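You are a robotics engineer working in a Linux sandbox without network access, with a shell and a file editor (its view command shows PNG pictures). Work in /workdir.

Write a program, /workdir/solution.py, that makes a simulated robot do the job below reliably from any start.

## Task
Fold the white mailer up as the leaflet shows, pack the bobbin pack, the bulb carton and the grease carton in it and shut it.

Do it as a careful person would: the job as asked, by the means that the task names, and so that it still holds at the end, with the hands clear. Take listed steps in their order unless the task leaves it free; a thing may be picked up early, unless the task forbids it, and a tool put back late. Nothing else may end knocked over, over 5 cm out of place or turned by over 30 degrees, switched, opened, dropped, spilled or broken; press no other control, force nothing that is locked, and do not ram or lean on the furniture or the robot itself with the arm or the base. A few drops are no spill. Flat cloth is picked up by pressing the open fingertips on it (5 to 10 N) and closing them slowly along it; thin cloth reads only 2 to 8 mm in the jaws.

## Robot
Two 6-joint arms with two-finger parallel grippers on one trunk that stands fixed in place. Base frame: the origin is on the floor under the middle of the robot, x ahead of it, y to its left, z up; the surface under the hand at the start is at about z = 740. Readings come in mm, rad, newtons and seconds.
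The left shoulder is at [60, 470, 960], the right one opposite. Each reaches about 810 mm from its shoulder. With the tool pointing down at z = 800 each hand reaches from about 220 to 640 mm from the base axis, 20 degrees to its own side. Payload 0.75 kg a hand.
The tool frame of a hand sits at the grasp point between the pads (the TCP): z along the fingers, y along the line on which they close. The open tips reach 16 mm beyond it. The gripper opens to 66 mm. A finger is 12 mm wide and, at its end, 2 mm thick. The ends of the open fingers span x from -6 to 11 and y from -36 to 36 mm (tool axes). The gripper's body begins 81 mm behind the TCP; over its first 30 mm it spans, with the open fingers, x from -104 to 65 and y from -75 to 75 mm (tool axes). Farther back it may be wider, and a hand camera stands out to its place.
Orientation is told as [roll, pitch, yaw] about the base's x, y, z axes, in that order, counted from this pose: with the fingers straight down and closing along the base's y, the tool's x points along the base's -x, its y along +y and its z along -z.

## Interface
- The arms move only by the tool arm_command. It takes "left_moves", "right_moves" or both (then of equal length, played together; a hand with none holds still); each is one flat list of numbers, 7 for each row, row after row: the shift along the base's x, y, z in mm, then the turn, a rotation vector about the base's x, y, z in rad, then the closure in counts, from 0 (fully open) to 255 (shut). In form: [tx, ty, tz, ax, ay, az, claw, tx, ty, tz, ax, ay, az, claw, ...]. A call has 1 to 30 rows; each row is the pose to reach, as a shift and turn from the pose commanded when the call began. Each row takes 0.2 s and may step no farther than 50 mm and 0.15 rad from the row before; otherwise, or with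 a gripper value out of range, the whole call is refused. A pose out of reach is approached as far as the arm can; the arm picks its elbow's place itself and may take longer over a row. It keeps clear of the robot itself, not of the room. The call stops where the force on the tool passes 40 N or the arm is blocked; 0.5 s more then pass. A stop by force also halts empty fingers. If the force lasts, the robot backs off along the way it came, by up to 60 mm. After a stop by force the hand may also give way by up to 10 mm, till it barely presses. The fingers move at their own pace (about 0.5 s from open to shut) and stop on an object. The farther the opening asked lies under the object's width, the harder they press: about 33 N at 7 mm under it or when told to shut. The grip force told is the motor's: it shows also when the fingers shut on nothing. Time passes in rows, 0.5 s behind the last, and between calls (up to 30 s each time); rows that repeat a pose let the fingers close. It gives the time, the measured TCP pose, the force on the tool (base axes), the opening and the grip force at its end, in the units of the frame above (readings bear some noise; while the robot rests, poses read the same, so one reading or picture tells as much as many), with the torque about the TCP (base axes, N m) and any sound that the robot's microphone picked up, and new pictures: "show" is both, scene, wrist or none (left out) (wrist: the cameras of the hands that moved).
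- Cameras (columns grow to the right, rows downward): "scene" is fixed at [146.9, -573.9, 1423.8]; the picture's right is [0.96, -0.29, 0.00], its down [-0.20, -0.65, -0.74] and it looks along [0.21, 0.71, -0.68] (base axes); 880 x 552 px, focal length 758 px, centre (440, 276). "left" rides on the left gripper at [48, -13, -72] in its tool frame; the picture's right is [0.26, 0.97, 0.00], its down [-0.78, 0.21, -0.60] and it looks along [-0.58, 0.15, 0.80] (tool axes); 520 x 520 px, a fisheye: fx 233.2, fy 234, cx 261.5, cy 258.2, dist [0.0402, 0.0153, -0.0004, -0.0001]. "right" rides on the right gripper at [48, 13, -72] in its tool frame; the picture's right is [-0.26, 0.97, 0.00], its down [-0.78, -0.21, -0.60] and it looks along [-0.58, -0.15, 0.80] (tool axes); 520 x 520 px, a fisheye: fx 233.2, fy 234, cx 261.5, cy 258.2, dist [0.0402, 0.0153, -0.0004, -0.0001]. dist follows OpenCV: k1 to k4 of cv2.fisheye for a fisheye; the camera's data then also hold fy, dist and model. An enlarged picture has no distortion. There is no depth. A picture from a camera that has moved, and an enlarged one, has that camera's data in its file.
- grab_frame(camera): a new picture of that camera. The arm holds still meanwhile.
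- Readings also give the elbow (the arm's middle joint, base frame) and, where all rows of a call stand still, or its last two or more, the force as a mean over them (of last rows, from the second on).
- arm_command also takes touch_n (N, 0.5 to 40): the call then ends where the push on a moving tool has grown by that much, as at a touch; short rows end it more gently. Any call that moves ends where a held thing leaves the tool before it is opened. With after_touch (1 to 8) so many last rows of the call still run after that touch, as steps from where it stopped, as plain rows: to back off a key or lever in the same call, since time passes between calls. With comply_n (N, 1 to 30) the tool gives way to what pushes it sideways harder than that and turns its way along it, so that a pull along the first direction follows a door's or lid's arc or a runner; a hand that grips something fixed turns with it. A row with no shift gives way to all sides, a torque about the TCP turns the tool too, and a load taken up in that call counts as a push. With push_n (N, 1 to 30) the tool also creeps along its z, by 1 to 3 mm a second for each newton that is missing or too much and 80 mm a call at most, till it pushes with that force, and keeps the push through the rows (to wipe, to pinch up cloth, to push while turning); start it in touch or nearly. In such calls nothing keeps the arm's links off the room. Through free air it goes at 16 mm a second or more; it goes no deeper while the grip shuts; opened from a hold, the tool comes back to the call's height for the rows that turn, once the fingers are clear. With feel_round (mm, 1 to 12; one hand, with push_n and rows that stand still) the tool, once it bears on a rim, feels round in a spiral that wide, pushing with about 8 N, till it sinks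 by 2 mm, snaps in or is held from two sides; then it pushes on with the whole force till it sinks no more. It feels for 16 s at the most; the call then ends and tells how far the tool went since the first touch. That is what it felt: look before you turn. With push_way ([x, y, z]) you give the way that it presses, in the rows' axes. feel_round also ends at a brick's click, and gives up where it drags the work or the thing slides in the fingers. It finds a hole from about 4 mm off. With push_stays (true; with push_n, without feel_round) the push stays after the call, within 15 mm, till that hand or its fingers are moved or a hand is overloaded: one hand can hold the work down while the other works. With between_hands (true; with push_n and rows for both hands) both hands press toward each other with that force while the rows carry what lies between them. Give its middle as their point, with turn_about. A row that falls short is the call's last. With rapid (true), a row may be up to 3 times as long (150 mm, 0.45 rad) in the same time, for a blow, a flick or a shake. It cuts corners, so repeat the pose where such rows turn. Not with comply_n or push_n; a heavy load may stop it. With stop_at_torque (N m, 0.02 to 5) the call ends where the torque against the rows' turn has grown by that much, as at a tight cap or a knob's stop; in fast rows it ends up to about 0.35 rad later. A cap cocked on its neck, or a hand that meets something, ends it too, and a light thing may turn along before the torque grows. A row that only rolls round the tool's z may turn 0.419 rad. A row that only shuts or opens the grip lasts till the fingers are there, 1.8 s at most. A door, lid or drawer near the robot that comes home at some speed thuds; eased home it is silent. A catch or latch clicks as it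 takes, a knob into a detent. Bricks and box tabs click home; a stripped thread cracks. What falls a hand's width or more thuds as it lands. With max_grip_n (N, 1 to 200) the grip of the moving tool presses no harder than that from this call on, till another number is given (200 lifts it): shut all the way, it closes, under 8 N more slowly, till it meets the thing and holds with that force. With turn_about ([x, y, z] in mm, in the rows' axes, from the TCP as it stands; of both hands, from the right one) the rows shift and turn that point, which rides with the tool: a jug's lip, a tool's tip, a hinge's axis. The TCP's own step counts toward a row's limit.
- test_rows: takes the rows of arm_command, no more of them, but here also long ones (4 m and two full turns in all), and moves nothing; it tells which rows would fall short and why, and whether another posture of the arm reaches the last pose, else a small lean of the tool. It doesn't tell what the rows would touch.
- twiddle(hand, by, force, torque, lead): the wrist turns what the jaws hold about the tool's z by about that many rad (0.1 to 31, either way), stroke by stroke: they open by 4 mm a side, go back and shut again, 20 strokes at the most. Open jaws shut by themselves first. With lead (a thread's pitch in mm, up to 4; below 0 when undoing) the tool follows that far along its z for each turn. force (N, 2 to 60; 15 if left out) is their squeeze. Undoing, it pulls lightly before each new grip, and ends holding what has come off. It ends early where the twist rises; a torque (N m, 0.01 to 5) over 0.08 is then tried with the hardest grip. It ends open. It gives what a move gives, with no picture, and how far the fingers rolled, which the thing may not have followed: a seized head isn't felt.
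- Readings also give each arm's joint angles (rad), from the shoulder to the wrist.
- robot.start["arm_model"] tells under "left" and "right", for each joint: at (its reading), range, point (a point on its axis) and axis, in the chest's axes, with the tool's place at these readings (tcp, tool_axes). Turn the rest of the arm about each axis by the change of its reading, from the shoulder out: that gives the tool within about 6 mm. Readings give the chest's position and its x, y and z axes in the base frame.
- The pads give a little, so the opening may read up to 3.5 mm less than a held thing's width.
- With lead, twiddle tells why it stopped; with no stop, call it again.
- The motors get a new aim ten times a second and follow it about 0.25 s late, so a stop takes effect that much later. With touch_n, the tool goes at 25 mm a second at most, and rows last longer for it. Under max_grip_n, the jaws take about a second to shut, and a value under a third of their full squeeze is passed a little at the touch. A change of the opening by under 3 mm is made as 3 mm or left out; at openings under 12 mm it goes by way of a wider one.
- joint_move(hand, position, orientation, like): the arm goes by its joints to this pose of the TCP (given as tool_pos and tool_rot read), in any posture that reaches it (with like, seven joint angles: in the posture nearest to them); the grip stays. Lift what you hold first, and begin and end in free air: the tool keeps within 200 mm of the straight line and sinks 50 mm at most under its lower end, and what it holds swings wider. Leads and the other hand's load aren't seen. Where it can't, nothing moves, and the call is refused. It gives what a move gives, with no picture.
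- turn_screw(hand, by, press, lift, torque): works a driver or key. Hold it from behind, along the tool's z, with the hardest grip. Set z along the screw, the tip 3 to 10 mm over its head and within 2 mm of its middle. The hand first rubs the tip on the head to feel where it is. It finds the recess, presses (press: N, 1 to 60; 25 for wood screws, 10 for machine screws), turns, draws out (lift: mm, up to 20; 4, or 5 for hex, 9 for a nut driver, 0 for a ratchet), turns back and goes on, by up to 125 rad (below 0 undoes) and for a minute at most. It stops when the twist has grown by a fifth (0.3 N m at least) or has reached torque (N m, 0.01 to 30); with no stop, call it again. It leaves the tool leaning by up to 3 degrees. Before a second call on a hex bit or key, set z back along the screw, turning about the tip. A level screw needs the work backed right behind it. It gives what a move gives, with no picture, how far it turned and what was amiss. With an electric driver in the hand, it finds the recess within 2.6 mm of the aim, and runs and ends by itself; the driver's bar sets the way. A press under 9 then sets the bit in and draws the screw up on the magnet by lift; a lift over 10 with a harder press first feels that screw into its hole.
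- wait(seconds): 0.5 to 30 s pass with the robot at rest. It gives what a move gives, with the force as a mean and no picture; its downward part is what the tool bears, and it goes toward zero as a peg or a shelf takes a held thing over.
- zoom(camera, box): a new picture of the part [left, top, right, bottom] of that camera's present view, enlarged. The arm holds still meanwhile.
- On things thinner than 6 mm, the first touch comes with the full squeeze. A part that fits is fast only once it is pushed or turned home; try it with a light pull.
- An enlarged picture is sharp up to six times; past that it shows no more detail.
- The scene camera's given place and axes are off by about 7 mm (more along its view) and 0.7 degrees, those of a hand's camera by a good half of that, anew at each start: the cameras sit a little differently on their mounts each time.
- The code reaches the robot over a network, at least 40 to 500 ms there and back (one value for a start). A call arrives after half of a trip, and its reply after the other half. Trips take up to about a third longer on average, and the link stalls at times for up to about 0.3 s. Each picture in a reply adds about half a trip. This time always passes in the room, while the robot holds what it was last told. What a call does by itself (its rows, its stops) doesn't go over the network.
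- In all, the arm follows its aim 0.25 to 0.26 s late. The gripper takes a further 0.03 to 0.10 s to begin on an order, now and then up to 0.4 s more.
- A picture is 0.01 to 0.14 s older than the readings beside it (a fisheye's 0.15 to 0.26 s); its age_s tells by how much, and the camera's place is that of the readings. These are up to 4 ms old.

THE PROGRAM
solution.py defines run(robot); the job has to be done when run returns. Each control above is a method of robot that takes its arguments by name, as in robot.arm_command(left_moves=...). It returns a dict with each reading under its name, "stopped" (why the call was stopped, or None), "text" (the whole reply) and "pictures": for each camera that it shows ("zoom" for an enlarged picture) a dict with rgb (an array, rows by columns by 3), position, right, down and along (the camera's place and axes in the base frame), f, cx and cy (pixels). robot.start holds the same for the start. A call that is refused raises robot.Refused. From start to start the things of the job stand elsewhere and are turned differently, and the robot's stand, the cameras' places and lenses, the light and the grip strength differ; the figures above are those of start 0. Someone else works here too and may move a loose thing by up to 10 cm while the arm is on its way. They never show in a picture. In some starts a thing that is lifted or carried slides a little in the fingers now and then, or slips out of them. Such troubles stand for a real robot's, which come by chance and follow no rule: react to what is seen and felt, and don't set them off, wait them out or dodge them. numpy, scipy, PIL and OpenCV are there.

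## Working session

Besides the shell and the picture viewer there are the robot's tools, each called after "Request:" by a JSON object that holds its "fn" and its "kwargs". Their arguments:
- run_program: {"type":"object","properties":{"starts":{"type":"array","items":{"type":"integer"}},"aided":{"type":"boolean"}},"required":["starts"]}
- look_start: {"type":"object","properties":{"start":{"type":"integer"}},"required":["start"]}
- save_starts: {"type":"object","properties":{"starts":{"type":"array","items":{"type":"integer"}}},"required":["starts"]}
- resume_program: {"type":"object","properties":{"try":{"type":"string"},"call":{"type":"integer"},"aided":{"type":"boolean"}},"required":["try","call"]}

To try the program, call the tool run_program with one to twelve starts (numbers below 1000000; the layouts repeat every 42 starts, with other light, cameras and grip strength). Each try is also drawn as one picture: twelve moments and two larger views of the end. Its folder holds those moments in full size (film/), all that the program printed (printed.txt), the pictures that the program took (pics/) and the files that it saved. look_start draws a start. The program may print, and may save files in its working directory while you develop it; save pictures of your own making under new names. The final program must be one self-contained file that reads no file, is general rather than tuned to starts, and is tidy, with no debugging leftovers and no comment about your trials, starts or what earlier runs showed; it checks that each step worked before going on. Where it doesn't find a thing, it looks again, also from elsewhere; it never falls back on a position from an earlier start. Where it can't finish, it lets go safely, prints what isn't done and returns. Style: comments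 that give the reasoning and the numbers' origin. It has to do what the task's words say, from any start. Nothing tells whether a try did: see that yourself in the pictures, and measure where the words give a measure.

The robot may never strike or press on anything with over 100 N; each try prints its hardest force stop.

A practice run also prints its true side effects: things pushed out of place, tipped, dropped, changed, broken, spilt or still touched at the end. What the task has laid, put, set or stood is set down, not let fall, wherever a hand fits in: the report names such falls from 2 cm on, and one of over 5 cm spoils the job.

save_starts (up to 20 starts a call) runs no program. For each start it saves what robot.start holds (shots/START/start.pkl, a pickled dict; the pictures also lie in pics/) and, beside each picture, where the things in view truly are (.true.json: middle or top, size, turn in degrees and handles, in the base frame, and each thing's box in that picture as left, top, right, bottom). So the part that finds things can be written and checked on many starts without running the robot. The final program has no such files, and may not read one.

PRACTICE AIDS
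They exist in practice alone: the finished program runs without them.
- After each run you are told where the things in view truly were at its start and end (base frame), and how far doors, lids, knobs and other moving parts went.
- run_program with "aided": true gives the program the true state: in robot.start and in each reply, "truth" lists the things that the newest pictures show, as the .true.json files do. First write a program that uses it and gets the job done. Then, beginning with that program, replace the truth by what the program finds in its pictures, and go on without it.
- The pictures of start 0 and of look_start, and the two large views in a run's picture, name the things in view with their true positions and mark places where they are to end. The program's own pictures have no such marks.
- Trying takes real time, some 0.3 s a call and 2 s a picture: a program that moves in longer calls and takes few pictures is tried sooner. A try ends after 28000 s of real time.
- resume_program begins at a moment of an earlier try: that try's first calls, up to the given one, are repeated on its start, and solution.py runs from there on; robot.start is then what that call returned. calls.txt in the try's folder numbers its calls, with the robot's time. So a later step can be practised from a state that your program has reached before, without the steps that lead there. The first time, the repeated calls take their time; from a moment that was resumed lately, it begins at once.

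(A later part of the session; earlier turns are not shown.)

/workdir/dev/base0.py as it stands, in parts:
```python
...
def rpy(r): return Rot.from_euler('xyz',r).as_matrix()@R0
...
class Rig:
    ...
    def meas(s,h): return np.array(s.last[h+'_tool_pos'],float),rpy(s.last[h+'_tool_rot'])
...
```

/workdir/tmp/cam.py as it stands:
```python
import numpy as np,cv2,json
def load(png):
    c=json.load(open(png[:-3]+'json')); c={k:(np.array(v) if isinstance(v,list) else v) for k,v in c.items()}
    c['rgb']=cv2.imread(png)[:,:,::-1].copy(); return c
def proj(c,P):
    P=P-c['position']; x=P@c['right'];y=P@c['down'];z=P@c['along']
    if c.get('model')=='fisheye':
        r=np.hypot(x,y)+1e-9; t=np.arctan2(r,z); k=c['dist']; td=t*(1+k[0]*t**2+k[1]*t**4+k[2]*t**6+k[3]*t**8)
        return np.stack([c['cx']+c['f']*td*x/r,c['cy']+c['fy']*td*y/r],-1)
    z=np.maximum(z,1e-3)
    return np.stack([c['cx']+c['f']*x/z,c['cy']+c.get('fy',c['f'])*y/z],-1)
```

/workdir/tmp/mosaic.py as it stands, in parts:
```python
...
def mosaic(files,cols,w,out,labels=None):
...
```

```bash
cd /workdir; cat > tmp/fit0.py <<'E'
import numpy as np,cv2,pickle,sys
from scipy.spatial.transform import Rotation as Rot
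from scipy.optimize import least_squares
from scipy.ndimage import map_coordinates
sys.path.insert(0,'/workdir/tmp')
from cam import *
np.set_printoptions(precision=2, suppress=True, linewidth=170)
rv=lambda v:Rot.from_rotvec(v).as_matrix()
lg=lambda R:Rot.from_matrix(R).as_rotvec()
R0=np.diag([-1.,1,-1]); rpy=lambda r:Rot.from_euler('xyz',r).as_matrix()@R0
HALF=[[(11,-106),(80,-106)],[(81,-104),(104.5,-102),(129.5,-88),(129.5,-60)],[(131,-55),(136.4,-55)],[(137,-51.5),(193.8,-48),(193.8,-40)],[(193.8,-16),(193.8,16)],[(193.8,40),(193.8,48),(137,51.5)],[(136.4,55),(131,55)],
 [(129.5,60),(129.5,88),(104.5,102),(81,104)],[(88,119),(101,133),(115.8,154),(115.8,189.5),(73,204.3)],[(67.3,213),(67.3,238)],[(48,258),(0,258)],
 [(74.3,17),(74.3,39.5),(78.5,39.5),(78.5,17),(74.3,17)],[(74.3,-39.5),(74.3,-17),(78.5,-17),(78.5,-39.5),(74.3,-39.5)]]
def samples(step=4):
    P=[];N=[];I=[];k=0
    for pl in HALF:
        for a,b in zip(pl,pl[1:]):
            a=np.array(a,float);b=np.array(b,float);L=np.linalg.norm(b-a);n=max(1,int(L/step)); d=(b-a)/L
            for t in (np.arange(n)+.5)/n:
                p=a+(b-a)*t; nn=np.array([d[1],-d[0]])
                for s in(1,-1): P.append([s*p[0],p[1],3]);N.append([s*nn[0],nn[1],0]);I.append(k)
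            k+=1
    return np.array(P),np.array(N),np.array(I)
def moved(c,x):
    R=rv(x[3:]); d=dict(c); d['position']=c['position']+x[:3]
    for k in('right','down','along'): d[k]=R@c[k]
    return d
def fit(c,P,N,slot,x=None,rad=(28,20,12,8,5,3,3)):
    im=c['rgb'].astype('f4'); g=im[...,2]; 
    x=np.zeros(6) if x is None else x
    for r in rad:
        cc=moved(c,x); uv=proj(cc,P); n=proj(cc,P+N*.5)-uv
        T=np.cross(N,[0,0,1]); t=proj(cc,P+T*.5)-uv; t/=np.linalg.norm(t,axis=1)[:,None]
        n=n-t*(n*t).sum(1)[:,None]; sc=np.linalg.norm(n,axis=1)*2; n/=np.linalg.norm(n,axis=1)[:,None]
        s=np.arange(-r-3,r+3.01,.5); q=uv[:,None]+s[None,:,None]*n[:,None]
        v=map_coordinates(g,[q[...,1],q[...,0]],order=1)
        red=map_coordinates(im[...,0],[q[...,1],q[...,0]],order=1)
        d=np.zeros_like(v); d[:,2:-2]=v[:,:-4]-v[:,4:]
        ok=np.zeros_like(v,bool); ok[:,6:-6]=(v[:,:-12]>130)&((red[:,12:]>70)|slot[:,None])
        d2=d*ok*np.exp(-.5*(s/r)**2); k=d2.argmax(1).clip(1,len(s)-2); i=np.arange(len(k))
        good=(d2[i,k]>20)&(np.hypot(*(uv-260).T)<255)&(~slot|(r<=5))
        a,b,e=d[i,k-1],d[i,k],d[i,k+1]; off=s[k]+.5*np.clip(.5*(a-e)/np.minimum(a-2*b+e,-1e-6),-1,1)
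        tg=uv+n*off[:,None]
        f=lambda x:np.r_[((proj(moved(c,x),P[good])-tg[good])*n[good]).sum(1),x[:3]/30,x[3:]/.2]
        x=least_squares(f,x,loss='cauchy',f_scale=max(r/4,.5),x_scale=[1,1,1,.005,.005,.005]).x
    res=f(x)[:-6]
    return x,good,res,sc
def place(P,N,m):
    R=rv([0,0,np.radians(m['yaw'])]); return P@R.T+[m['centre'][0],m['centre'][1],740],N@R.T
if __name__=='__main__':
  out=[];ims=[];RES=[]
  for d in sys.argv[1:]:
    L=pickle.load(open(f'runs/{d}/log.pkl','rb'))
    m=[t for t in L[0]['truth'] if t['name']=='white mailer'][0]
    P0,N0,I=samples(); P,N=place(P0,N0,m); slot=I>=I.max()-7
    for k,r in enumerate(L):
        for h,c in r.get('pictures',{}).items():
            if h=='scene':continue
            x,good,res,sc=fit(c,P,N,slot)
            p=np.array(r[h+'_tool_pos']);R=rpy(r[h+'_tool_rot'])
            tip=p+16*R[:,2]; dt=c['position']+x[:3]+rv(x[3:])@(tip-c['position'])-tip
            inl=(np.abs(res)<.7).sum()
            print(d[-2:],k,h[0],inl,good.sum(),'cam',x[:3],'rot',np.degrees(x[3:]),'tip',dt,'q',np.array(r[h+'_joint angles'])[[0,1,3,4,5,6]])
            if inl>.7*good.sum() and inl>100:
                out.append(dict(run=d,k=k,h=h,x=x,q=r[h+'_joint angles'],p=p,R=R,cam={a:b for a,b in c.items() if a!='rgb'},F=r[h+'_wrist_force'],T=r[h+'_torque'],model=L[0]['arm_model'][h]))
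                RES+=[(i,-e/s) for i,e,s in zip(I[good],res,sc[good])]
            im=c['rgb'][:,:,::-1].copy()
            for u,gd in zip(proj(moved(c,x),P),good): cv2.circle(im,(int(round(u[0])),int(round(u[1]))),1,(0,200,0) if gd else (0,0,255),-1)
            ims.append(im)
  pickle.dump(out,open('tmp/cal.pkl','wb'))
  RES=np.array(RES); print([(i,round(float(np.median(RES[RES[:,0]==i,1])),2)) for i in range(I.max()+1) if (RES[:,0]==i).any()])
  from mosaic import mosaic; mosaic(ims[::4][:20],5,390,'tmp/m.png')
E
python3 tmp/fit0.py 007_start9 007_start39 > tmp/o.txt; head -48 tmp/o.txt; tail -1 tmp/o.txt
```

```text
t9 0 r 153 164 cam [-6.67  8.71 -1.24] rot [ 1.15 -2.97  0.26] tip [-2.08 10.69  1.07] q [0.74 0.25 1.4  0.   1.51 0.73]
t9 0 l 276 287 cam [-4.25 -1.05 -3.21] rot [ 0.77 -2.19 -5.75] tip [ 0.3  -4.78 -1.18] q [0.74 0.28 1.45 0.   1.43 0.74]
t9 3 l 117 126 cam [-1.3  -1.87 -4.46] rot [-0.86 -3.62 -4.97] tip [-4.82 -1.13 -4.38] q [ 0.69  0.62  1.49  0.61  1.04 -1.36]
t9 4 l 219 245 cam [-3.98 -0.13 -5.04] rot [ 2.06 -4.31 -5.04] tip [-5.87 -4.11 -2.42] q [ 0.68  0.18  2.4   1.79  0.39 -1.44]
t9 5 l 124 135 cam [-1.42 -0.83 -4.81] rot [-0.63 -3.36 -5.58] tip [-3.42 -3.21 -3.16] q [ 0.87  0.6   1.5   0.35  0.94 -0.55]
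t9 7 l 218 232 cam [-4.93 -2.64 -2.58] rot [ 2.03 -2.73 -6.09] tip [-1.25 -8.45  1.26] q [ 1.01  0.24  1.94 -0.38  0.64  1.48]
t9 8 l 113 118 cam [-5.15 -0.17 -7.13] rot [ 0.67 -5.43 -4.34] tip [-5.75 -2.92 -3.79] q [ 0.78  0.38  1.94  1.26  0.62 -0.69]
t9 9 l 179 199 cam [-5.26 -3.17 -2.63] rot [ 2.28 -3.52 -5.7 ] tip [-5.64 -9.77  1.29] q [ 0.85  0.19  2.17 -0.6   0.14  1.22]
t9 11 l 223 242 cam [-0.82 -0.63 -2.87] rot [ 0.62 -2.22 -6.37] tip [-1.08 -5.84 -1.08] q [ 0.93  0.27  1.87 -0.08  0.89  0.25]
t9 12 l 207 220 cam [-6.57 -3.61 -3.27] rot [ 2.13 -4.06 -5.4 ] tip [-2.34 -7.52  1.34] q [0.87 0.23 2.14 0.19 0.15 1.18]
t9 13 l 220 233 cam [-4.9  -0.34 -4.  ] rot [-0.04 -2.85 -5.81] tip [-0.3  -4.32 -2.09] q [0.86 0.64 1.29 0.19 1.21 0.79]
t9 15 l 154 178 cam [-6.71 -5.08 -2.19] rot [ 2.95 -2.   -6.11] tip [ -2.43 -10.43   1.63] q [ 0.86  0.23  2.2  -0.94  0.37  2.23]
t9 16 l 184 209 cam [-6.   -2.98 -1.51] rot [ 2.7  -1.88 -6.06] tip [ -6.14 -10.58   0.79] q [ 0.9   0.26  2.28 -1.52  0.3   2.19]
t9 17 l 200 226 cam [-5.9  -1.04 -3.33] rot [ 0.71 -3.   -6.05] tip [ 0.02 -4.83 -0.76] q [0.9  0.62 1.41 0.1  0.96 1.21]
t9 19 l 212 231 cam [-4.71 -0.43 -5.69] rot [ 2.   -4.85 -4.63] tip [-5.68 -4.07 -2.3 ] q [ 0.7   0.1   2.36  1.66  0.41 -1.12]
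t9 20 l 199 215 cam [-6.21 -0.21 -5.18] rot [ 0.35 -4.49 -4.88] tip [-4.75 -2.5  -2.96] q [ 0.51  0.39  2.13  1.15  0.79 -0.49]
t9 21 l 214 225 cam [-9.48 -2.37 -5.14] rot [ 3.16 -3.67 -5.21] tip [-8.37 -6.32 -1.68] q [ 0.93  0.35  2.3   3.05  0.38 -1.7 ]
t9 23 l 166 175 cam [-1.63 -0.79 -2.95] rot [ 2.27 -3.76 -4.87] tip [-5.16 -4.69 -1.58] q [ 1.02  0.32  2.13  1.86 -0.06 -1.82]
t9 24 l 166 174 cam [-1.22 -0.12 -3.33] rot [ 2.38 -4.07 -5.27] tip [-4.99 -4.36 -1.76] q [ 1.02  0.32  2.13  1.85 -0.06 -1.81]
t9 25 l 213 231 cam [-5.96 -2.23 -3.49] rot [ 3.46 -3.48 -5.1 ] tip [-1.55 -5.4   1.66] q [ 1.22  0.42  2.06  1.8  -0.38 -0.1 ]
t9 27 l 6 6 cam [-2.91 -3.25  1.58] rot [-1.38 -2.08 -2.15] tip [-7.77 -3.34  4.78] q [ 1.11  0.64  2.21 -0.14 -1.2  -0.14]
t9 28 l 132 142 cam [-4.53 -4.34 -0.82] rot [ 2.27 -4.76 -3.45] tip [-11.51  -9.41   1.58] q [ 1.13  0.58  2.4   0.24 -1.2  -0.12]
t9 29 l 190 198 cam [-5.5   0.35 -3.87] rot [ 3.08 -3.16 -5.51] tip [-2.12 -3.69  0.34] q [ 1.2   0.43  1.9   2.48 -0.44 -1.12]
t9 31 l 119 125 cam [-0.71 -2.34 -1.4 ] rot [ 2.13 -4.63 -4.76] tip [-6.34 -5.89 -0.47] q [ 1.23  0.42  2.05  1.05 -0.32 -1.32]
t9 34 r 235 252 cam [-6.44  0.17 -0.6 ] rot [-0.23 -2.78 -1.42] tip [-2.88 -0.17 -0.51] q [ 0.82  0.63  1.51  1.09  0.72 -1.47]
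t9 35 r 201 214 cam [-4.86  2.31  1.86] rot [-1.23 -2.39 -0.78] tip [-0.87 -0.19  3.22] q [0.91 0.58 1.83 1.4  0.29 0.39]
t9 36 r 240 261 cam [-4.92  4.28  1.83] rot [ 0.11 -2.81 -0.73] tip [-0.35  3.92  3.93] q [0.86 0.72 1.48 0.86 0.67 0.3 ]
t9 38 r 225 243 cam [-7.42  0.72 -0.58] rot [-1.89 -1.98 -0.87] tip [-4.73 -2.2   0.2 ] q [ 0.85  0.47  1.88  1.69  0.33 -0.64]
t9 39 r 221 242 cam [-7.93  6.95  5.92] rot [ 1.74 -2.54  0.35] tip [-4.79  9.58  9.46] q [0.96 0.5  1.59 0.18 0.48 1.09]
t9 40 r 280 289 cam [-5.76  3.53  1.26] rot [ 0.25 -2.9  -0.97] tip [-1.8   2.99  3.89] q [ 0.9   0.5   1.67  0.88  0.58 -0.42]
t9 42 r 209 233 cam [-5.92  3.45  0.29] rot [ 0.75 -2.9  -0.98] tip [-1.74  4.16  1.36] q [ 0.88  0.78  1.26  0.71  0.99 -0.92]
t9 43 r 235 249 cam [-6.06  5.42  7.32] rot [ 1.61 -2.45  0.07] tip [-2.02  8.13  9.04] q [1.03 0.72 1.44 0.36 0.44 1.7 ]
t9 44 r 191 215 cam [-6.22  1.71  0.44] rot [-1.66 -2.24 -0.76] tip [-2.88 -1.24  1.86] q [ 0.84  0.56  1.85  1.49  0.31 -0.2 ]
t9 46 r 204 222 cam [-9.62 -4.06 -0.99] rot [-2.25 -1.5  -0.9 ] tip [-7.66 -5.1  -4.11] q [ 1.    0.59  1.72  2.06  0.17 -2.71]
t9 47 r 252 263 cam [-3.68  4.53  4.04] rot [ 0.72 -2.73 -0.53] tip [1.15 5.64 4.92] q [0.9  0.6  1.55 0.68 0.67 1.34]
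t9 48 r 218 237 cam [-11.91   7.99   4.51] rot [ 2.31 -1.46  1.34] tip [-12.3   11.27   8.75] q [ 1.11  0.6   1.56 -0.34  0.38  0.59]
t9 50 r 215 223 cam [-6.13  1.61  0.12] rot [-0.54 -2.8  -1.09] tip [-2.51  0.53  1.09] q [ 0.92  0.69  1.58  1.2   0.55 -0.97]
t9 51 r 248 271 cam [-6.36  4.87  0.53] rot [ 0.8  -2.87 -0.9 ] tip [-1.6   5.56  2.58] q [ 0.84  0.79  1.17  0.61  1.08 -0.15]
t9 52 r 250 272 cam [-10.45   8.15   2.84] rot [ 2.23 -1.7   1.39] tip [-10.95  11.19   7.36] q [ 1.04  0.44  1.76 -0.33  0.36  0.15]
t9 54 r 180 204 cam [-5.9   6.34  5.52] rot [ 1.27 -2.64  0.1 ] tip [-1.91  8.35  8.11] q [0.94 0.61 1.62 0.4  0.43 1.16]
t9 55 r 215 241 cam [-12.02   8.37   7.09] rot [ 2.12 -1.29  1.75] tip [-10.78  13.16   9.09] q [ 1.09  0.51  1.66 -0.46  0.41  1.85]
t9 56 r 191 201 cam [-6.98  0.84 -0.62] rot [-0.57 -2.7  -1.54] tip [-2.92 -0.15 -0.38] q [ 0.86  0.85  1.37  1.18  0.67 -1.17]
t9 58 r 182 195 cam [-8.05  7.13  7.76] rot [ 1.98 -2.05  0.88] tip [-5.1  10.91  9.92] q [1.   0.56 1.71 0.03 0.31 1.68]
t9 59 r 185 202 cam [-16.09   6.7    1.48] rot [1.18 0.39 2.44] tip [-19.8    9.52   2.83] q [ 1.08  0.66  1.69 -1.31  0.16  0.95]
t9 60 r 186 199 cam [-4.07  4.45  2.35] rot [-0.17 -2.79 -0.54] tip [0.58 3.82 4.13] q [0.87 0.59 1.78 0.94 0.48 0.59]
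t9 62 r 191 204 cam [-7.55  5.93  4.19] rot [ 1.05 -2.85  0.03] tip [-4.86  6.97  8.52] q [0.93 0.64 1.65 0.45 0.31 0.06]
39 0 r 143 155 cam [-0.91  6.67 -2.26] rot [ 3.74  1.54 -2.49] tip [-3.83 10.5  -4.3 ] q [0.74 0.25 1.42 0.   1.5  0.73]
39 0 l 226 245 cam [ 1.96 -1.59  4.66] rot [-0.2  -0.05 -0.34] tip [ 2.11 -2.18  4.65] q [0.75 0.32 1.42 0.   1.43 0.75]
[(0, 0.07), (1, 0.21), (2, 0.19), (3, -0.24), (4, 0.07), (5, -0.22), (6, -0.44), (7, -0.41), (8, -0.32), (9, 0.07), (10, 0.34), (11, -0.1), (12, 0.73), (13, 0.7), (14, 2.89), (15, 1.54), (16, -0.17), (17, -0.13), (18, -0.0), (19, -0.07), (20, -0.12), (21, 0.09), (22, -0.07), (23, -0.06), (24, -0.13), (25, -0.13), (26, -0.06), (27, 0.15)]
```

```bash
cd /workdir; cat > tmp/kin.py <<'E'
import numpy as np,pickle
from scipy.spatial.transform import Rotation as Rot
from scipy.optimize import least_squares
np.set_printoptions(precision=2, suppress=True, linewidth=170)
rv=lambda v:Rot.from_rotvec(v).as_matrix()
lg=lambda R:Rot.from_matrix(R).as_rotvec()
J=[0,1,3,4,5,6]
def chain(model,q):
    at=np.array(model['at'])[J]; P=np.array(model['point'])[J]+[0,0,960]; A=np.array(model['axis'])[J]; A/=np.linalg.norm(A,axis=1)[:,None]
    R=np.eye(3);t=np.zeros(3);pts=[];axs=[]
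    for j in range(6):
        pts.append(R@P[j]+t);axs.append(R@A[j]); Rj=rv(A[j]*(q[j]-at[j])); t=R@(P[j]-Rj@P[j])+t; R=R@Rj
    return np.array(pts),np.array(axs),R@(np.array(model['tcp'])+[0,0,960])+t,R@np.array(model['tool_axes']).T
def grav(pts,axs,p,R):
    ms=[(1,.79,pts[1]+.75*(pts[2]-pts[1])),(2,.32,pts[2]+.53*(pts[3]-pts[2])),(3,.41,pts[3]+.5*(pts[4]-pts[3])),(4,.115,pts[4]+47*R[:,2]),(5,.42,p+R@[-34,0,-105]),(5,.17,p+R@[0,0,-50])]
    return np.array([sum(np.cross((c-pts[j])/1e3,[0,0,-9.81*m])@axs[j] for k,m,c in ms if k>=j) for j in range(6)])
if __name__=='__main__':
  D=pickle.load(open('tmp/cal.pkl','rb'))
  for run in sorted({d['run'] for d in D}):
   for h in('left','right'):
    S=[d for d in D if d['run']==run and d['h']==h]; out=[]
    for d in S:
        q=np.array(d['q'])[J]; pts,axs,p,R=chain(d['model'],q); tau=grav(pts,axs,p,R)
        tip=d['p']+16*d['R'][:,2]; c=d['cam']['position']; x=d['x']
        dt=c+x[:3]+rv(x[3:])@(tip-c)-tip
        Jm=np.vstack([np.cross(axs,tip-pts).T,axs.T])
        out.append((q,tau,Jm,np.r_[dt,x[3:]],d['R'],tip,np.linalg.norm(p-d['p'])))
    print(run,h,len(S),'fk err',max(o[6] for o in out))
    W=np.array([1,1,1,200,200,200])
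    def feats(o,use):
        q,tau,Jm,y,R,tip,_=o; F=[Jm]
        if 'cam' in use: F.append(np.block([[R,np.zeros((3,3))],[np.zeros((3,3)),R]]))
        if 'lin' in use: F.append((Jm*tau)[:,1:])
        for u in use:
            if isinstance(u,float): F.append((Jm*np.tanh(tau/u))[:,1:])
        if 'gain' in use: F.append(Jm*q)
        if 'sin' in use: F+= [Jm*np.sin(q),Jm*np.cos(q)]
        return np.hstack(F)
    for use in ([],['cam'],['cam','lin'],['cam',.02],['cam',.1],['cam','lin',.05],['cam','gain'],['cam','lin','gain'],['cam','sin']):
        A=np.vstack([feats(o,use)*W[:,None] for o in out]); y=np.concatenate([o[3]*W for o in out])
        lam=np.ones(A.shape[1])*5; 
        if 'cam' in use: lam[6:9]=.1; lam[9:12]=50
        s=np.linalg.lstsq(np.vstack([A,np.diag(lam)]),np.r_[y,lam*0],rcond=None)[0]; r=(y-A@s).reshape(-1,6)/W
        print('  ',use,'rms',r[:,:3].std(0),np.degrees(r[:,3:].std(0)),'off',np.degrees(s[:6]),s[6:9],np.degrees(s[9:]) if len(s)<20 else '')
E
python3 tmp/kin.py
```

```text
007_start39 left 22 fk err 0.9498137538107579
   [] rms [1.85 1.95 1.17] [0.13 0.22 0.12] off [-0.13 -0.6  -0.01  0.32  0.21 -0.38] [] []
   ['cam'] rms [0.55 0.55 0.45] [0.19 0.21 0.1 ] off [-0.01 -0.07 -0.13  0.08  0.23 -0.25] [-2.65 -2.13 -4.05] [ 0.34  0.04 -0.01]
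   ['cam', 'lin'] rms [0.53 0.55 0.38] [0.18 0.18 0.12] off [-0.    0.21 -0.29  0.01  0.24 -0.31] [-2.76 -2.24 -4.15] [ 0.38  0.02 -0.01 -0.04  0.05  0.1   0.09  2.1 ]
   ['cam', 0.02] rms [0.54 0.55 0.44] [0.2 0.2 0.1] off [-0.02 -0.04 -0.06  0.05  0.23 -0.35] [-2.68 -2.19 -3.96] [ 0.35  0.04 -0.01 -0.04 -0.06  0.01  0.02  0.15]
   ['cam', 0.1] rms [0.54 0.55 0.43] [0.19 0.2  0.11] off [-0.02 -0.05 -0.06  0.05  0.23 -0.35] [-2.66 -2.18 -3.91] [ 0.36  0.05 -0.01 -0.05 -0.06  0.01  0.04  0.27]
   ['cam', 'lin', 0.05] rms [0.53 0.55 0.39] [0.18 0.18 0.12] off [-0.    0.1  -0.15  0.01  0.24 -0.3 ] [-2.75 -2.23 -4.15] 
   ['cam', 'gain'] rms [0.5  0.41 0.37] [0.19 0.19 0.11] off [ 0.31  0.2   0.39  0.04  0.25 -0.22] [-2.79 -2.04 -4.71] [ 0.38  0.03 -0.02 -0.31 -0.46 -0.28  0.   -0.14 -0.11]
   ['cam', 'lin', 'gain'] rms [0.47 0.35 0.39] [0.18 0.18 0.12] off [ 0.32  0.63  0.52  0.06  0.28 -0.33] [-2.83 -2.19 -4.62] 
   ['cam', 'sin'] rms [0.46 0.42 0.34] [0.18 0.2  0.1 ] off [ 0.89 -0.34 -0.42 -0.08  0.19 -0.08] [-2.71 -2.05 -4.83] 
007_start39 right 23 fk err 1.390637882382359
   [] rms [3.29 2.28 2.09] [0.27 0.21 0.13] off [-1.29  0.34 -0.03  4.91 -1.31  0.33] [] []
   ['cam'] rms [0.84 0.74 0.66] [0.16 0.16 0.17] off [-1.44 -0.72  1.06  4.65 -1.41  0.36] [-3.88  3.17  5.47] [ 0.26 -0.22  0.06]
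   ['cam', 'lin'] rms [0.73 0.77 0.58] [0.2  0.15 0.16] off [-1.46 -1.4   0.86  4.77 -1.43  0.23] [-3.8   2.87  5.64] [ 0.32 -0.15  0.07  0.08  0.1  -0.12 -0.64 -0.38]
   ['cam', 0.02] rms [0.84 0.74 0.66] [0.17 0.16 0.17] off [-1.45 -0.37  0.55  4.7  -1.4   0.32] [-3.83  3.13  5.54] [ 0.28 -0.19  0.05 -0.37  0.55  0.   -0.08 -0.03]
   ['cam', 0.1] rms [0.84 0.74 0.66] [0.18 0.16 0.16] off [-1.46 -0.37  0.56  4.72 -1.39  0.3 ] [-3.82  3.11  5.56] [ 0.29 -0.18  0.05 -0.37  0.56 -0.   -0.15 -0.06]
   ['cam', 'lin', 0.05] rms [0.73 0.77 0.58] [0.19 0.15 0.16] off [-1.46 -0.7   0.42  4.76 -1.43  0.24] [-3.8   2.87  5.63] 
   ['cam', 'gain'] rms [0.81 0.61 0.63] [0.19 0.15 0.19] off [-1.01 -0.85  1.66  4.69 -1.37  0.35] [-3.94  2.83  5.36] [ 0.29 -0.19  0.07 -0.4   0.16 -0.34  0.04 -0.28  0.04]
   ['cam', 'lin', 'gain'] rms [0.74 0.63 0.64] [0.18 0.13 0.18] off [-0.98  0.25  0.04  4.75 -1.39  0.34] [-3.77  2.6   4.72] 
   ['cam', 'sin'] rms [0.53 0.49 0.49] [0.18 0.15 0.21] off [ 4.03 -6.42  2.09  4.6  -0.02  0.36] [-4.03  2.84  5.56] 
007_start9 left 22 fk err 0.8705834675678298
   [] rms [1.26 0.72 0.89] [0.3  0.13 0.15] off [ 1.05  0.24 -0.29 -1.73 -0.78 -4.47] [] []
   ['cam'] rms [0.56 0.47 0.49] [0.11 0.11 0.15] off [ 0.87  0.06 -0.04 -1.68 -0.74 -4.64] [ 0.47 -2.26  1.1 ] [-0.11 -0.59  0.02]
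   ['cam', 'lin'] rms [0.57 0.46 0.47] [0.12 0.1  0.13] off [ 0.87 -0.14  0.1  -1.67 -0.74 -4.59] [ 0.49 -2.24  1.26] [-0.12 -0.58  0.02  0.03 -0.04  0.03  0.02 -1.7 ]
   ['cam', 0.02] rms [0.56 0.46 0.48] [0.12 0.1  0.15] off [ 0.87  0.03 -0.02 -1.69 -0.74 -4.62] [ 0.41 -2.3   1.11] [-0.1  -0.6   0.02  0.03 -0.02  0.04  0.01 -0.03]
   ['cam', 0.1] rms [0.56 0.46 0.49] [0.13 0.09 0.13] off [ 0.87  0.03 -0.02 -1.67 -0.74 -4.59] [ 0.42 -2.28  1.07] [-0.11 -0.6   0.02  0.03 -0.02  0.02 -0.   -0.19]
   ['cam', 'lin', 0.05] rms [0.56 0.45 0.47] [0.12 0.1  0.12] off [ 0.87 -0.07  0.05 -1.69 -0.74 -4.6 ] [ 0.49 -2.24  1.24] 
   ['cam', 'gain'] rms [0.47 0.38 0.47] [0.13 0.11 0.12] off [ 1.12  0.12  0.23 -1.63 -0.7  -4.6 ] [ 0.38 -2.15  0.69] [-0.12 -0.62  0.03 -0.27 -0.02 -0.15 -0.1  -0.12 -0.06]
   ['cam', 'lin', 'gain'] rms [0.48 0.38 0.47] [0.13 0.11 0.12] off [ 1.1   0.11  0.34 -1.64 -0.71 -4.57] [ 0.39 -2.15  0.72] 
   ['cam', 'sin'] rms [0.49 0.4  0.41] [0.11 0.11 0.13] off [ 0.11 -1.12 -0.12 -1.8  -0.64 -4.5 ] [ 0.37 -2.12  0.78] 
007_start9 right 23 fk err 1.004783005543344
   [] rms [1.29 1.52 1.11] [0.26 0.21 0.23] off [ 1.18 -1.03  1.09 -0.96 -3.08  0.63] [] []
   ['cam'] rms [0.77 0.8  0.47] [0.24 0.14 0.21] off [ 0.99 -0.87  0.94 -0.84 -2.96  0.46] [ 1.94  1.97 -0.43] [ 0.25 -0.26 -0.07]
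   ['cam', 'lin'] rms [0.7  0.69 0.35] [0.28 0.14 0.18] off [ 1.   -1.22  0.76 -0.71 -2.97  0.44] [ 1.58  1.95 -0.14] [ 0.25 -0.32 -0.05  0.04  0.08  0.88  0.08 -1.16]
   ['cam', 0.02] rms [0.71 0.74 0.44] [0.28 0.13 0.17] off [ 0.99 -0.45  0.48 -0.83 -2.95  0.49] [ 1.8   2.06 -0.26] [ 0.22 -0.3  -0.06 -0.45  0.48  0.14  0.04 -0.03]
   ['cam', 0.1] rms [0.68 0.72 0.42] [0.28 0.14 0.17] off [ 0.99 -0.46  0.49 -0.79 -2.95  0.48] [ 1.78  2.03 -0.19] [ 0.23 -0.3  -0.06 -0.46  0.49  0.2   0.02 -0.09]
   ['cam', 'lin', 0.05] rms [0.69 0.69 0.35] [0.28 0.14 0.18] off [ 1.   -0.61  0.39 -0.71 -2.97  0.44] [ 1.58  1.94 -0.1 ] 
   ['cam', 'gain'] rms [0.8  0.63 0.34] [0.24 0.14 0.19] off [ 0.83 -1.05  1.9  -0.71 -2.8   0.35] [1.8  1.99 0.34] [ 0.26 -0.24 -0.05  0.16 -0.   -0.46 -0.09 -0.46  0.07]
   ['cam', 'lin', 'gain'] rms [0.78 0.61 0.26] [0.25 0.16 0.16] off [ 0.86  0.24  1.19 -0.72 -2.78  0.41] [1.72 2.01 0.19] 
   ['cam', 'sin'] rms [0.48 0.65 0.35] [0.22 0.13 0.21] off [ 2.38 -2.12  1.48 -0.76 -0.91  0.29] [ 1.61  2.06 -0.37] 
```

```bash
cd /workdir; cat > dev/e3.py <<'E'
def run(robot):
    g=Rig(robot); A=np.array
    rng=np.random.default_rng(2); C=[dict(g.cmd)]
    def go(**k):
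        g.go(**k); C.append(dict(g.cmd))
    for k,(R,c) in enumerate([(rv([0,-np.pi/2,0])@rpy([0,0,0]),0)]): pass
    for k in range(60):
        T={}
        for h,s in(('left',1),('right',-1)):
            if k%3==0:
                R=rv([rng.uniform(-.3,.3),rng.uniform(-.2,.4),0])@rpy([0,0,rng.uniform(-1.2,1.2)-s*.6])
                p=A([rng.uniform(280,400),s*rng.uniform(120,260),rng.uniform(820,900)])
            else:
                p,R=g.cmd[h]; p=p+rng.normal(0,[12,3][k%3-1],3); R=rv(rng.normal(0,.02,3))@R
            T[h]=(p,R,0)
        go(**T,hold=[0,2,5][(k//3)%3])
    pickle.dump((g.log,C),open('log.pkl','wb'))
    g.go(right=(A([300.,-400,1000]),rpy([0,0,0]),0))
    cam=robot.start['pictures']['scene']; p=cam['position']+760*cam['along']+60*cam['right']*0
    z=-cam['right']
    r=robot.joint_move(hand='left',position=list(p),orientation=list(Rot.from_matrix(np.c_[cam['along'],np.cross(z,cam['along']),z]@R0).as_euler('xyz'))); print(r['text'])
    g.last=r; g.cmd['left']=g.meas('left')
    for x,c in((cam['along'],0),(cam['along'],255),(cam['down'],255)):
        R=np.c_[x,np.cross(z,x),z]
        r=g.go(left=(p,R,c),hold=4); print(r['text'])
        robot.zoom(camera='scene',box=[380,206,600,346])
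E
cat dev/base0.py dev/e3.py > solution.py
```

```text
(no output)
```

Request:
{"fn": "run_program", "kwargs": {"starts": [1]}}

```text
start 1: the program ran to its end; ended at 120 s after 68 calls; force stops 0; side effects: none; picture: runs/008_start1/film.png
truly, at the start (base frame, mm): white mailer middle [432.0, 214.0, 741.0], turned -96.0 degrees; bobbin pack middle [308.0, -37.0, 748.0], turned -122.0 degrees; white mailer inside top [436.0, 213.0, 743.0], turned -96.0 degrees; bulb carton middle [546.0, -110.0, 753.0], turned 42.0 degrees; grease carton middle [317.0, -123.0, 750.0], turned 116.0 degrees; white mailer right inner wall middle [415.0, 46.0, 741.0], turned to 0.0 degrees (shut 90.0, open 0.0); white mailer right wall top middle [418.0, 75.0, 741.0], turned to 0.0 degrees (shut 90.0, open 0.0); white mailer right front ear middle [343.0, 119.0, 741.0], turned to -0.0 degrees (shut 90.0, open 0.0); white mailer right outer wall middle [421.0, 104.0, 741.0], turned to -0.0 degrees (shut 90.0, open 0.0); white mailer front wall middle [352.0, 222.0, 741.0], turned to 0.0 degrees (shut 90.0, open 0.0); white mailer left front ear middle [364.0, 325.0, 741.0], turned to -0.0 degrees (shut 90.0, open 0.0); white mailer left outer wall middle [443.0, 323.0, 741.0], turned to -0.0 degrees (shut 90.0, open 0.0); white mailer right back ear middle [501.0, 103.0, 741.0], turned to 0.0 degrees (shut 90.0, open 0.0); white mailer left wall top middle [446.0, 353.0, 741.0], turned to 0.0 degrees (shut 90.0, open 0.0); white mailer left inner wall middle [449.0, 382.0, 741.0], turned to 0.0 degrees (shut 90.0, open 0.0); white mailer back wall middle [512.0, 206.0, 741.0], turned to -0.0 degrees (shut 90.0, open 0.0)
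truly, at the end (base frame, mm): white mailer middle [432.0, 214.0, 741.0], turned -96.0 degrees; bobbin pack middle [308.0, -37.0, 748.0], turned -122.0 degrees; white mailer inside top [436.0, 213.0, 743.0], turned -96.0 degrees; bulb carton middle [546.0, -110.0, 753.0], turned 42.0 degrees; grease carton middle [317.0, -123.0, 750.0], turned 116.0 degrees; white mailer front wall middle [352.0, 222.0, 741.0], turned to 0.0 degrees (shut 90.0, open 0.0); white mailer left front ear middle [364.0, 325.0, 741.0], turned to -0.0 degrees (shut 90.0, open 0.0); white mailer left outer wall middle [443.0, 323.0, 741.0], turned to -0.0 degrees (shut 90.0, open 0.0); white mailer right front ear middle [343.0, 119.0, 741.0], turned to -0.0 degrees (shut 90.0, open 0.0); white mailer left wall top middle [446.0, 353.0, 741.0], turned to 0.0 degrees (shut 90.0, open 0.0); white mailer right outer wall middle [421.0, 104.0, 741.0], turned to -0.0 degrees (shut 90.0, open 0.0); white mailer back wall middle [512.0, 206.0, 741.0], turned to -0.0 degrees (shut 90.0, open 0.0); white mailer left inner wall middle [449.0, 382.0, 741.0], turned to 0.0 degrees (shut 90.0, open 0.0); white mailer right wall top middle [418.0, 75.0, 741.0], turned to 0.0 degrees (shut 90.0, open 0.0); white mailer left back ear middle [521.0, 309.0, 741.0], turned to 0.0 degrees (shut 90.0, open 0.0); white mailer right back ear middle [501.0, 103.0, 741.0], turned to 0.0 degrees (shut 90.0, open 0.0)
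truly, parts that move: white mailer right inner wall turns from 90 (shut) to 0 (open) degrees: 0 at the start, 0 to 0 on the way, 0 at the end; white mailer right wall top turns from 90 (shut) to 0 (open) degrees: 0 at the start, 0 to 0 on the way, 0 at the end; white mailer right front ear turns from 90 (shut) to 0 (open) degrees: -0 at the start, -0 to -0 on the way, -0 at the end; white mailer right outer wall turns from 90 (shut) to 0 (open) degrees: -0 at the start, -0 to -0 on the way, -0 at the end; white mailer front wall turns from 90 (shut) to 0 (open) degrees: 0 at the start, 0 to 0 on the way, 0 at the end; white mailer left front ear turns from 90 (shut) to 0 (open) degrees: -0 at the start, -0 to -0 on the way, -0 at the end; white mailer left outer wall turns from 90 (shut) to 0 (open) degrees: -0 at the start, -0 to -0 on the way, -0 at the end; white mailer right back ear turns from 90 (shut) to 0 (open) degrees: 0 at the start, 0 to 0 on the way, 0 at the end
joint angles: [1.203, 0.492, 0.0, 2.262, 1.414, -1.508, 0.264]
left_elbow: [129.9, 289.0, 1196.0]
right_tool_pos: [297.7, -398.2, 1001.9]
right_tool_rot: [0.012, 0.009, 0.0]
right_wrist_force: [-0.2, 0.3, -3.0]
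right_mean force: [-0.56, 0.52, -3.26]
right_torque: [0.12, -0.1, -0.04]
right_grip_width: 66.0
right_grasp_force: 0.1
right_joint angles: [0.283, -0.342, 0.0, 2.117, 0.016, 1.372, 0.279]
right_elbow: [16.7, -482.1, 1263.1]
left joints allow a turn about the tool's z of: [3.316, -2.793]
chest position: [0.0, -0.1, 959.9]
chest axes: [[1.0, 0.0, 0.0], [0.0, 1.0, 0.0], [0.0, 0.0, 1.0]]
left cmd [366.844 221.26  920.332] err [-0.344  1.44  -1.232] [ 0.387 -0.105  0.194] F [1.9, -2.9, -1.4] None
time_s: 115.1
left_tool_pos: [366.5, 222.7, 919.1]
left_tool_rot: [-1.576, -0.92, 1.775]
left_wrist_force: [1.9, -2.9, -1.4]
left_mean force: [1.74, -2.06, 0.26]
left_torque: [-0.02, 0.14, 0.05]
left_grip_width: 0.0
left_grasp_force: 16.5
left_joint angles: [1.203, 0.492, 0.0, 2.262, 1.414, -1.51, 0.267]
left_elbow: [129.9, 289.0, 1196.0]
right_tool_pos: [297.8, -398.1, 1002.4]
right_tool_rot: [0.012, 0.009, 0.0]
right_wrist_force: [-0.4, 0.8, -2.6]
right_mean force: [-0.49, 0.47, -3.15]
right_torque: [0.08, -0.06, -0.04]
right_grip_width: 66.0
right_grasp_force: 0.0
right_joint angles: [0.283, -0.342, 0.0, 2.115, 0.014, 1.372, 0.279]
right_elbow: [16.7, -482.1, 1263.1]
left joints allow a turn about the tool's z of: [3.316, -2.793]
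chest position: [0.0, -0.1, 959.9]
chest axes: [[1.0, 0.0, 0.0], [0.0, 1.0, 0.0], [0.0, 0.0, 1.0]]
left cmd [366.844 221.26  920.332] err [-1.044  1.74  -5.032] [ 0.481  0.831 -0.427] F [2.6, -2.7, -5.6] None
time_s: 119.4
left_tool_pos: [365.8, 223.0, 915.3]
left_tool_rot: [1.555, -0.646, -1.372]
left_wrist_force: [2.6, -2.7, -5.6]
left_mean force: [1.21, -2.21, -5.4]
left_torque: [-0.08, -0.11, 0.15]
left_grip_width: 0.0
left_grasp_force: 17.2
left_joint angles: [1.203, 0.49, 0.0, 2.271, 1.41, -1.494, -1.3]
left_elbow: [130.0, 289.2, 1197.1]
right_tool_pos: [298.1, -398.1, 1002.9]
right_tool_rot: [0.012, 0.007, 0.0]
right_wrist_force: [0.8, 0.8, -3.4]
right_mean force: [0.23, 0.54, -2.34]
right_torque: [0.06, -0.07, -0.05]
right_grip_width: 66.0
right_grasp_force: 0.0
right_joint angles: [0.281, -0.342, 0.0, 2.114, 0.014, 1.374, 0.279]
right_elbow: [16.7, -482.1, 1263.1]
left joints allow a turn about the tool's z of: [1.745, -4.363]
chest position: [0.0, -0.1, 959.9]
chest axes: [[1.0, 0.0, 0.0], [0.0, 1.0, 0.0], [0.0, 0.0, 1.0]]
```

```bash
cd /workdir; python3 - <<'E'
import sys,glob; sys.path.insert(0,'/workdir/tmp')
from cam import *; from kin import *; from mosaic import mosaic
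R0=np.diag([-1.,1,-1]); rpy=lambda r:Rot.from_euler('xyz',r).as_matrix()@R0
L,C=pickle.load(open('runs/008_start1/log.pkl','rb'))
import cv2
for h in('left','right'):
    m=L[0]['arm_model'][h]; X=[]
    for k in range(1,len(C)):
        r=L[k]; q=np.array(r[h+'_joint angles'])[J]; q0=np.array(L[k-1][h+'_joint angles'])[J]
        pts,axs,p,R=chain(m,q); pm=np.array(r[h+'_tool_pos']);Rm=rpy(r[h+'_tool_rot'])
        Jm=np.vstack([np.cross(axs,p-pts).T,axs.T]); e=np.r_[C[k][h][0]-pm,lg(C[k][h][1]@Rm.T)]
        dq=np.linalg.solve(Jm,e); tau=Jm.T@np.r_[np.array(r[h+'_wrist_force'])/1e3,r[h+'_torque']]
        X.append((dq,tau,grav(pts,axs,p,R),q-q0,np.r_[pm-p,lg(Rm@R.T)*1e3]))
    X=np.array(X); print(h,'fk diff',X[:,4].mean(0),X[:,4].std(0))
    im=np.full((600,1800,3),255,'u1')
    for j in range(6):
        A=np.c_[X[:,1,j],X[:,2,j],np.ones(len(X))]; s=np.linalg.lstsq(A,X[:,0,j],rcond=None)[0]
        mv=np.abs(X[:,3,j])>.012
        B=np.c_[np.sign(X[:,3,j]),X[:,2,j],np.ones(len(X))][mv]; s2=np.linalg.lstsq(B,X[mv,0,j],rcond=None)[0]
        print(j,'dq(mrad)=',s*1e3,'res',round((X[:,0,j]-A@s).std()*1e3,2),'| sign,grav,1',s2*1e3,'res',round((X[mv,0,j]-B@s2).std()*1e3,2),'grav rng',X[:,2,j].min().round(2),X[:,2,j].max().round(2))
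        for k,x in enumerate(X):
            cv2.circle(im,(int(300*j+150+140*np.tanh(x[3,j]/.08)),int(150-x[0,j]*5000)),3,[(0,0,255),(0,160,0),(255,0,0)][(k//3)%3],-1)
        cv2.line(im,(300*j,150),(300*j+290,150),(0,0,0))
    cv2.imwrite(f'tmp/{h}.png',im[:300])
mosaic(sorted(glob.glob('runs/008_start1/pics/*zoom.png')),3,600,'tmp/z.png')
cv2.imwrite('tmp/m.png',np.vstack([cv2.imread(f'tmp/{n}.png') for n in('left','right','z')]))
E
```

```text
left fk diff [-0.02  0.02  0.02 -0.1   0.1   0.15] [0.27 0.26 0.28 1.03 1.   1.12]
0 dq(mrad)= [-6.66  0.    4.22] res 7.88 | sign,grav,1 [3.35 0.   4.63] res 7.1 grav rng 0.0 0.0
1 dq(mrad)= [-2.1  -1.53 16.43] res 10.53 | sign,grav,1 [10.27 -2.74 23.02] res 5.98 grav rng 4.45 7.4
2 dq(mrad)= [-3.89 -7.82 10.11] res 4.42 | sign,grav,1 [ 8.47 -8.59 12.44] res 5.4 grav rng 2.37 3.2
3 dq(mrad)= [-1.15 51.59 -7.55] res 14.38 | sign,grav,1 [ 3.55 57.88 -8.01] res 14.8 grav rng -0.14 0.23
4 dq(mrad)= [  3.4  -13.05  -0.68] res 7.96 | sign,grav,1 [ 4.05 -8.21 -1.64] res 8.51 grav rng -0.2 0.3
5 dq(mrad)= [-31.15 -92.52   8.72] res 17.29 | sign,grav,1 [   2.22 -156.2     8.43] res 18.05 grav rng -0.04 0.04
right fk diff [-0.02 -0.05  0.04 -0.07  0.19 -0.07] [0.32 0.27 0.29 1.06 1.07 1.23]
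0 dq(mrad)= [-4.31  0.    3.88] res 5.96 | sign,grav,1 [2.98 0.   3.51] res 5.35 grav rng 0.0 0.0
1 dq(mrad)= [-1.92  1.16 -1.33] res 10.78 | sign,grav,1 [10.07 -2.95 25.04] res 7.46 grav rng 4.35 8.37
2 dq(mrad)= [ -4.03  18.06 -52.97] res 9.23 | sign,grav,1 [ 10.24  17.59 -54.84] res 9.47 grav rng 2.42 3.17
3 dq(mrad)= [-10.25  49.55 -14.12] res 13.3 | sign,grav,1 [  0.2   36.95 -13.47] res 14.72 grav rng -0.18 0.21
4 dq(mrad)= [  0.56 -41.6  -11.9 ] res 13.83 | sign,grav,1 [  2.29 -52.62 -10.68] res 12.26 grav rng -0.18 0.28
5 dq(mrad)= [ -33.89 -178.7    12.11] res 14.62 | sign,grav,1 [   1.67 -210.8    12.07] res 15.87 grav rng -0.04 0.05
```

View /workdir/tmp/m.png

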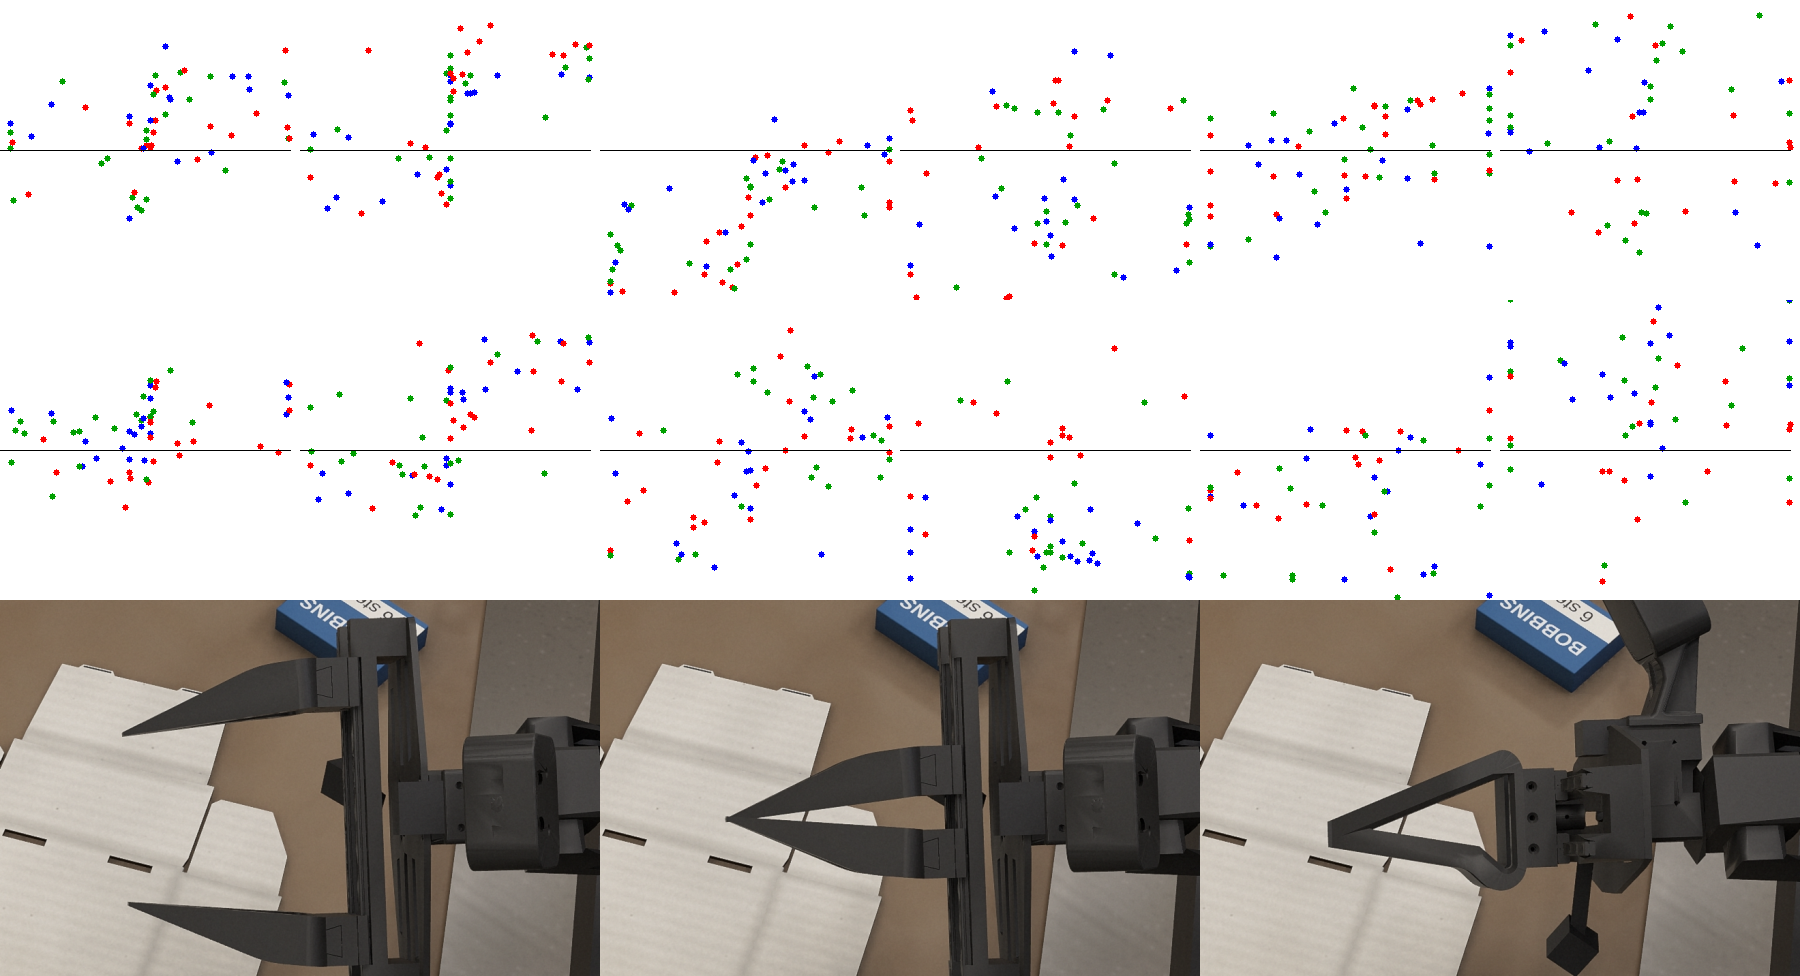

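```bash
cd /workdir; cat > tmp/fr.py <<'E'
import sys,glob; sys.path.insert(0,'/workdir/tmp')
from cam import *; from kin import *; from mosaic import mosaic
R0=np.diag([-1.,1,-1]); rpy=lambda r:Rot.from_euler('xyz',r).as_matrix()@R0
L,C=pickle.load(open('runs/008_start1/log.pkl','rb'))
import cv2
for h in('left','right'):
    m=L[0]['arm_model'][h]; X=[];JI=[]
    for k in range(1,len(C)):
        r=L[k]; q=np.array(r[h+'_joint angles'])[J]; q0=np.array(L[k-1][h+'_joint angles'])[J]
        pts,axs,p,R=chain(m,q); pm=np.array(r[h+'_tool_pos']);Rm=rpy(r[h+'_tool_rot'])
        Jm=np.vstack([np.cross(axs,p-pts).T,axs.T]); e=np.r_[C[k][h][0]-pm,lg(C[k][h][1]@Rm.T)]
        dq=np.linalg.solve(Jm,e); tau=Jm.T@np.r_[np.array(r[h+'_wrist_force'])/1e3,r[h+'_torque']]
        X.append((dq,tau,grav(pts,axs,p,R),q-q0)); JI.append(np.linalg.inv(Jm)@np.block([[np.eye(3),np.zeros((3,3))],[np.zeros((3,3)),Rm]]))
    X=np.array(X); JI=np.array(JI)
    w=np.array([500,500,400,100,200,50.])
    def f(x): return ((X[:,0]+JI@x[:6]-X[:,1]*x[6:12]-X[:,2]*x[12:18])*w).ravel()
    x=least_squares(f,np.zeros(18),loss='soft_l1').x
    print(h,'start off',x[:3],x[3:6]*1e3,'cmd0',C[0][h][0]+x[:3],Rot.from_matrix(C[0][h][1]@rv(x[3:6])@R0).as_euler('xyz')*1e3,'\n 1/kp',x[6:12]*1e3,'grav',x[12:]*1e3,'res',(f(x).reshape(-1,6)/w).std(0)*1e3)
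    X[:,0]+=JI@x[:6]
    im=np.full((600,1800,3),255,'u1')
    for j in range(6):
        mv=np.abs(X[:,3,j])>.012
        B=np.c_[np.sign(X[:,3,j]),X[:,2,j],np.sign(X[:,3,j])*X[:,2,j]][mv]; s2=np.linalg.lstsq(B,X[mv,0,j],rcond=None)[0]
        print(j,'| sign,grav,sign*grav',s2*1e3,'res',round((X[mv,0,j]-B@s2).std()*1e3,2))
        for k,x in enumerate(X):
            cv2.circle(im,(int(300*j+150+140*np.tanh(x[3,j]/.08)),int(150-x[0,j]*5000)),3,[(0,0,255),(0,160,0),(255,0,0)][(k//3)%3],-1)
        cv2.line(im,(300*j,150),(300*j+290,150),(0,0,0))
    cv2.imwrite(f'tmp/{h}.png',im[:300])
cv2.imwrite('tmp/m.png',np.vstack([cv2.imread(f'tmp/{n}.png') for n in('left','right')]))
E
python3 tmp/fr.py
```

```text
left start off [ 2.24 -1.98  5.38] [ 12.62 -17.71  -0.51] cmd0 [ 362.84  255.82 1076.18] [-1.62  0.28 -1.57] 
 1/kp [ -7.6   -2.04  -3.48   2.55   1.87 -50.15] grav [36711.23    -0.27    -6.18   -24.17   -14.45   -24.3 ] res [4.8  9.26 2.74 3.48 3.23 5.69]
0 | sign,grav,sign*grav [3.61 0.   0.  ] res 2.95
1 | sign,grav,sign*grav [12.66 -0.58 -0.7 ] res 4.92
2 | sign,grav,sign*grav [ 2.06 -6.42  2.11] res 2.75
3 | sign,grav,sign*grav [  1.62 -18.24  -7.76] res 3.36
4 | sign,grav,sign*grav [  2.18 -13.85   0.84] res 3.3
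5 | sign,grav,sign*grav [  5.55 -36.37 -11.6 ] res 5.31
right start off [1.39 2.43 7.91] [-18.07 -12.72  -1.3 ] cmd0 [339.29 -96.07 977.21] [ 1.08 -0.71  8.4 ] 
 1/kp [ -6.9   -3.67  -3.55  -3.55   1.   -57.21] grav [119924.14     -0.87     -3.43     -6.28    -27.22     13.69] res [ 3.17 10.47  4.29  4.03  4.47  4.3 ]
0 | sign,grav,sign*grav [3.12 0.   0.  ] res 2.27
1 | sign,grav,sign*grav [ 2.93 -1.37  1.18] res 5.49
2 | sign,grav,sign*grav [-15.14  -4.09   7.98] res 5.74
3 | sign,grav,sign*grav [ 1.64 -8.79 -1.87] res 3.99
4 | sign,grav,sign*grav [  1.46 -30.51   3.78] res 4.78
5 | sign,grav,sign*grav [  6.86  -7.33 -44.53] res 3.43
```

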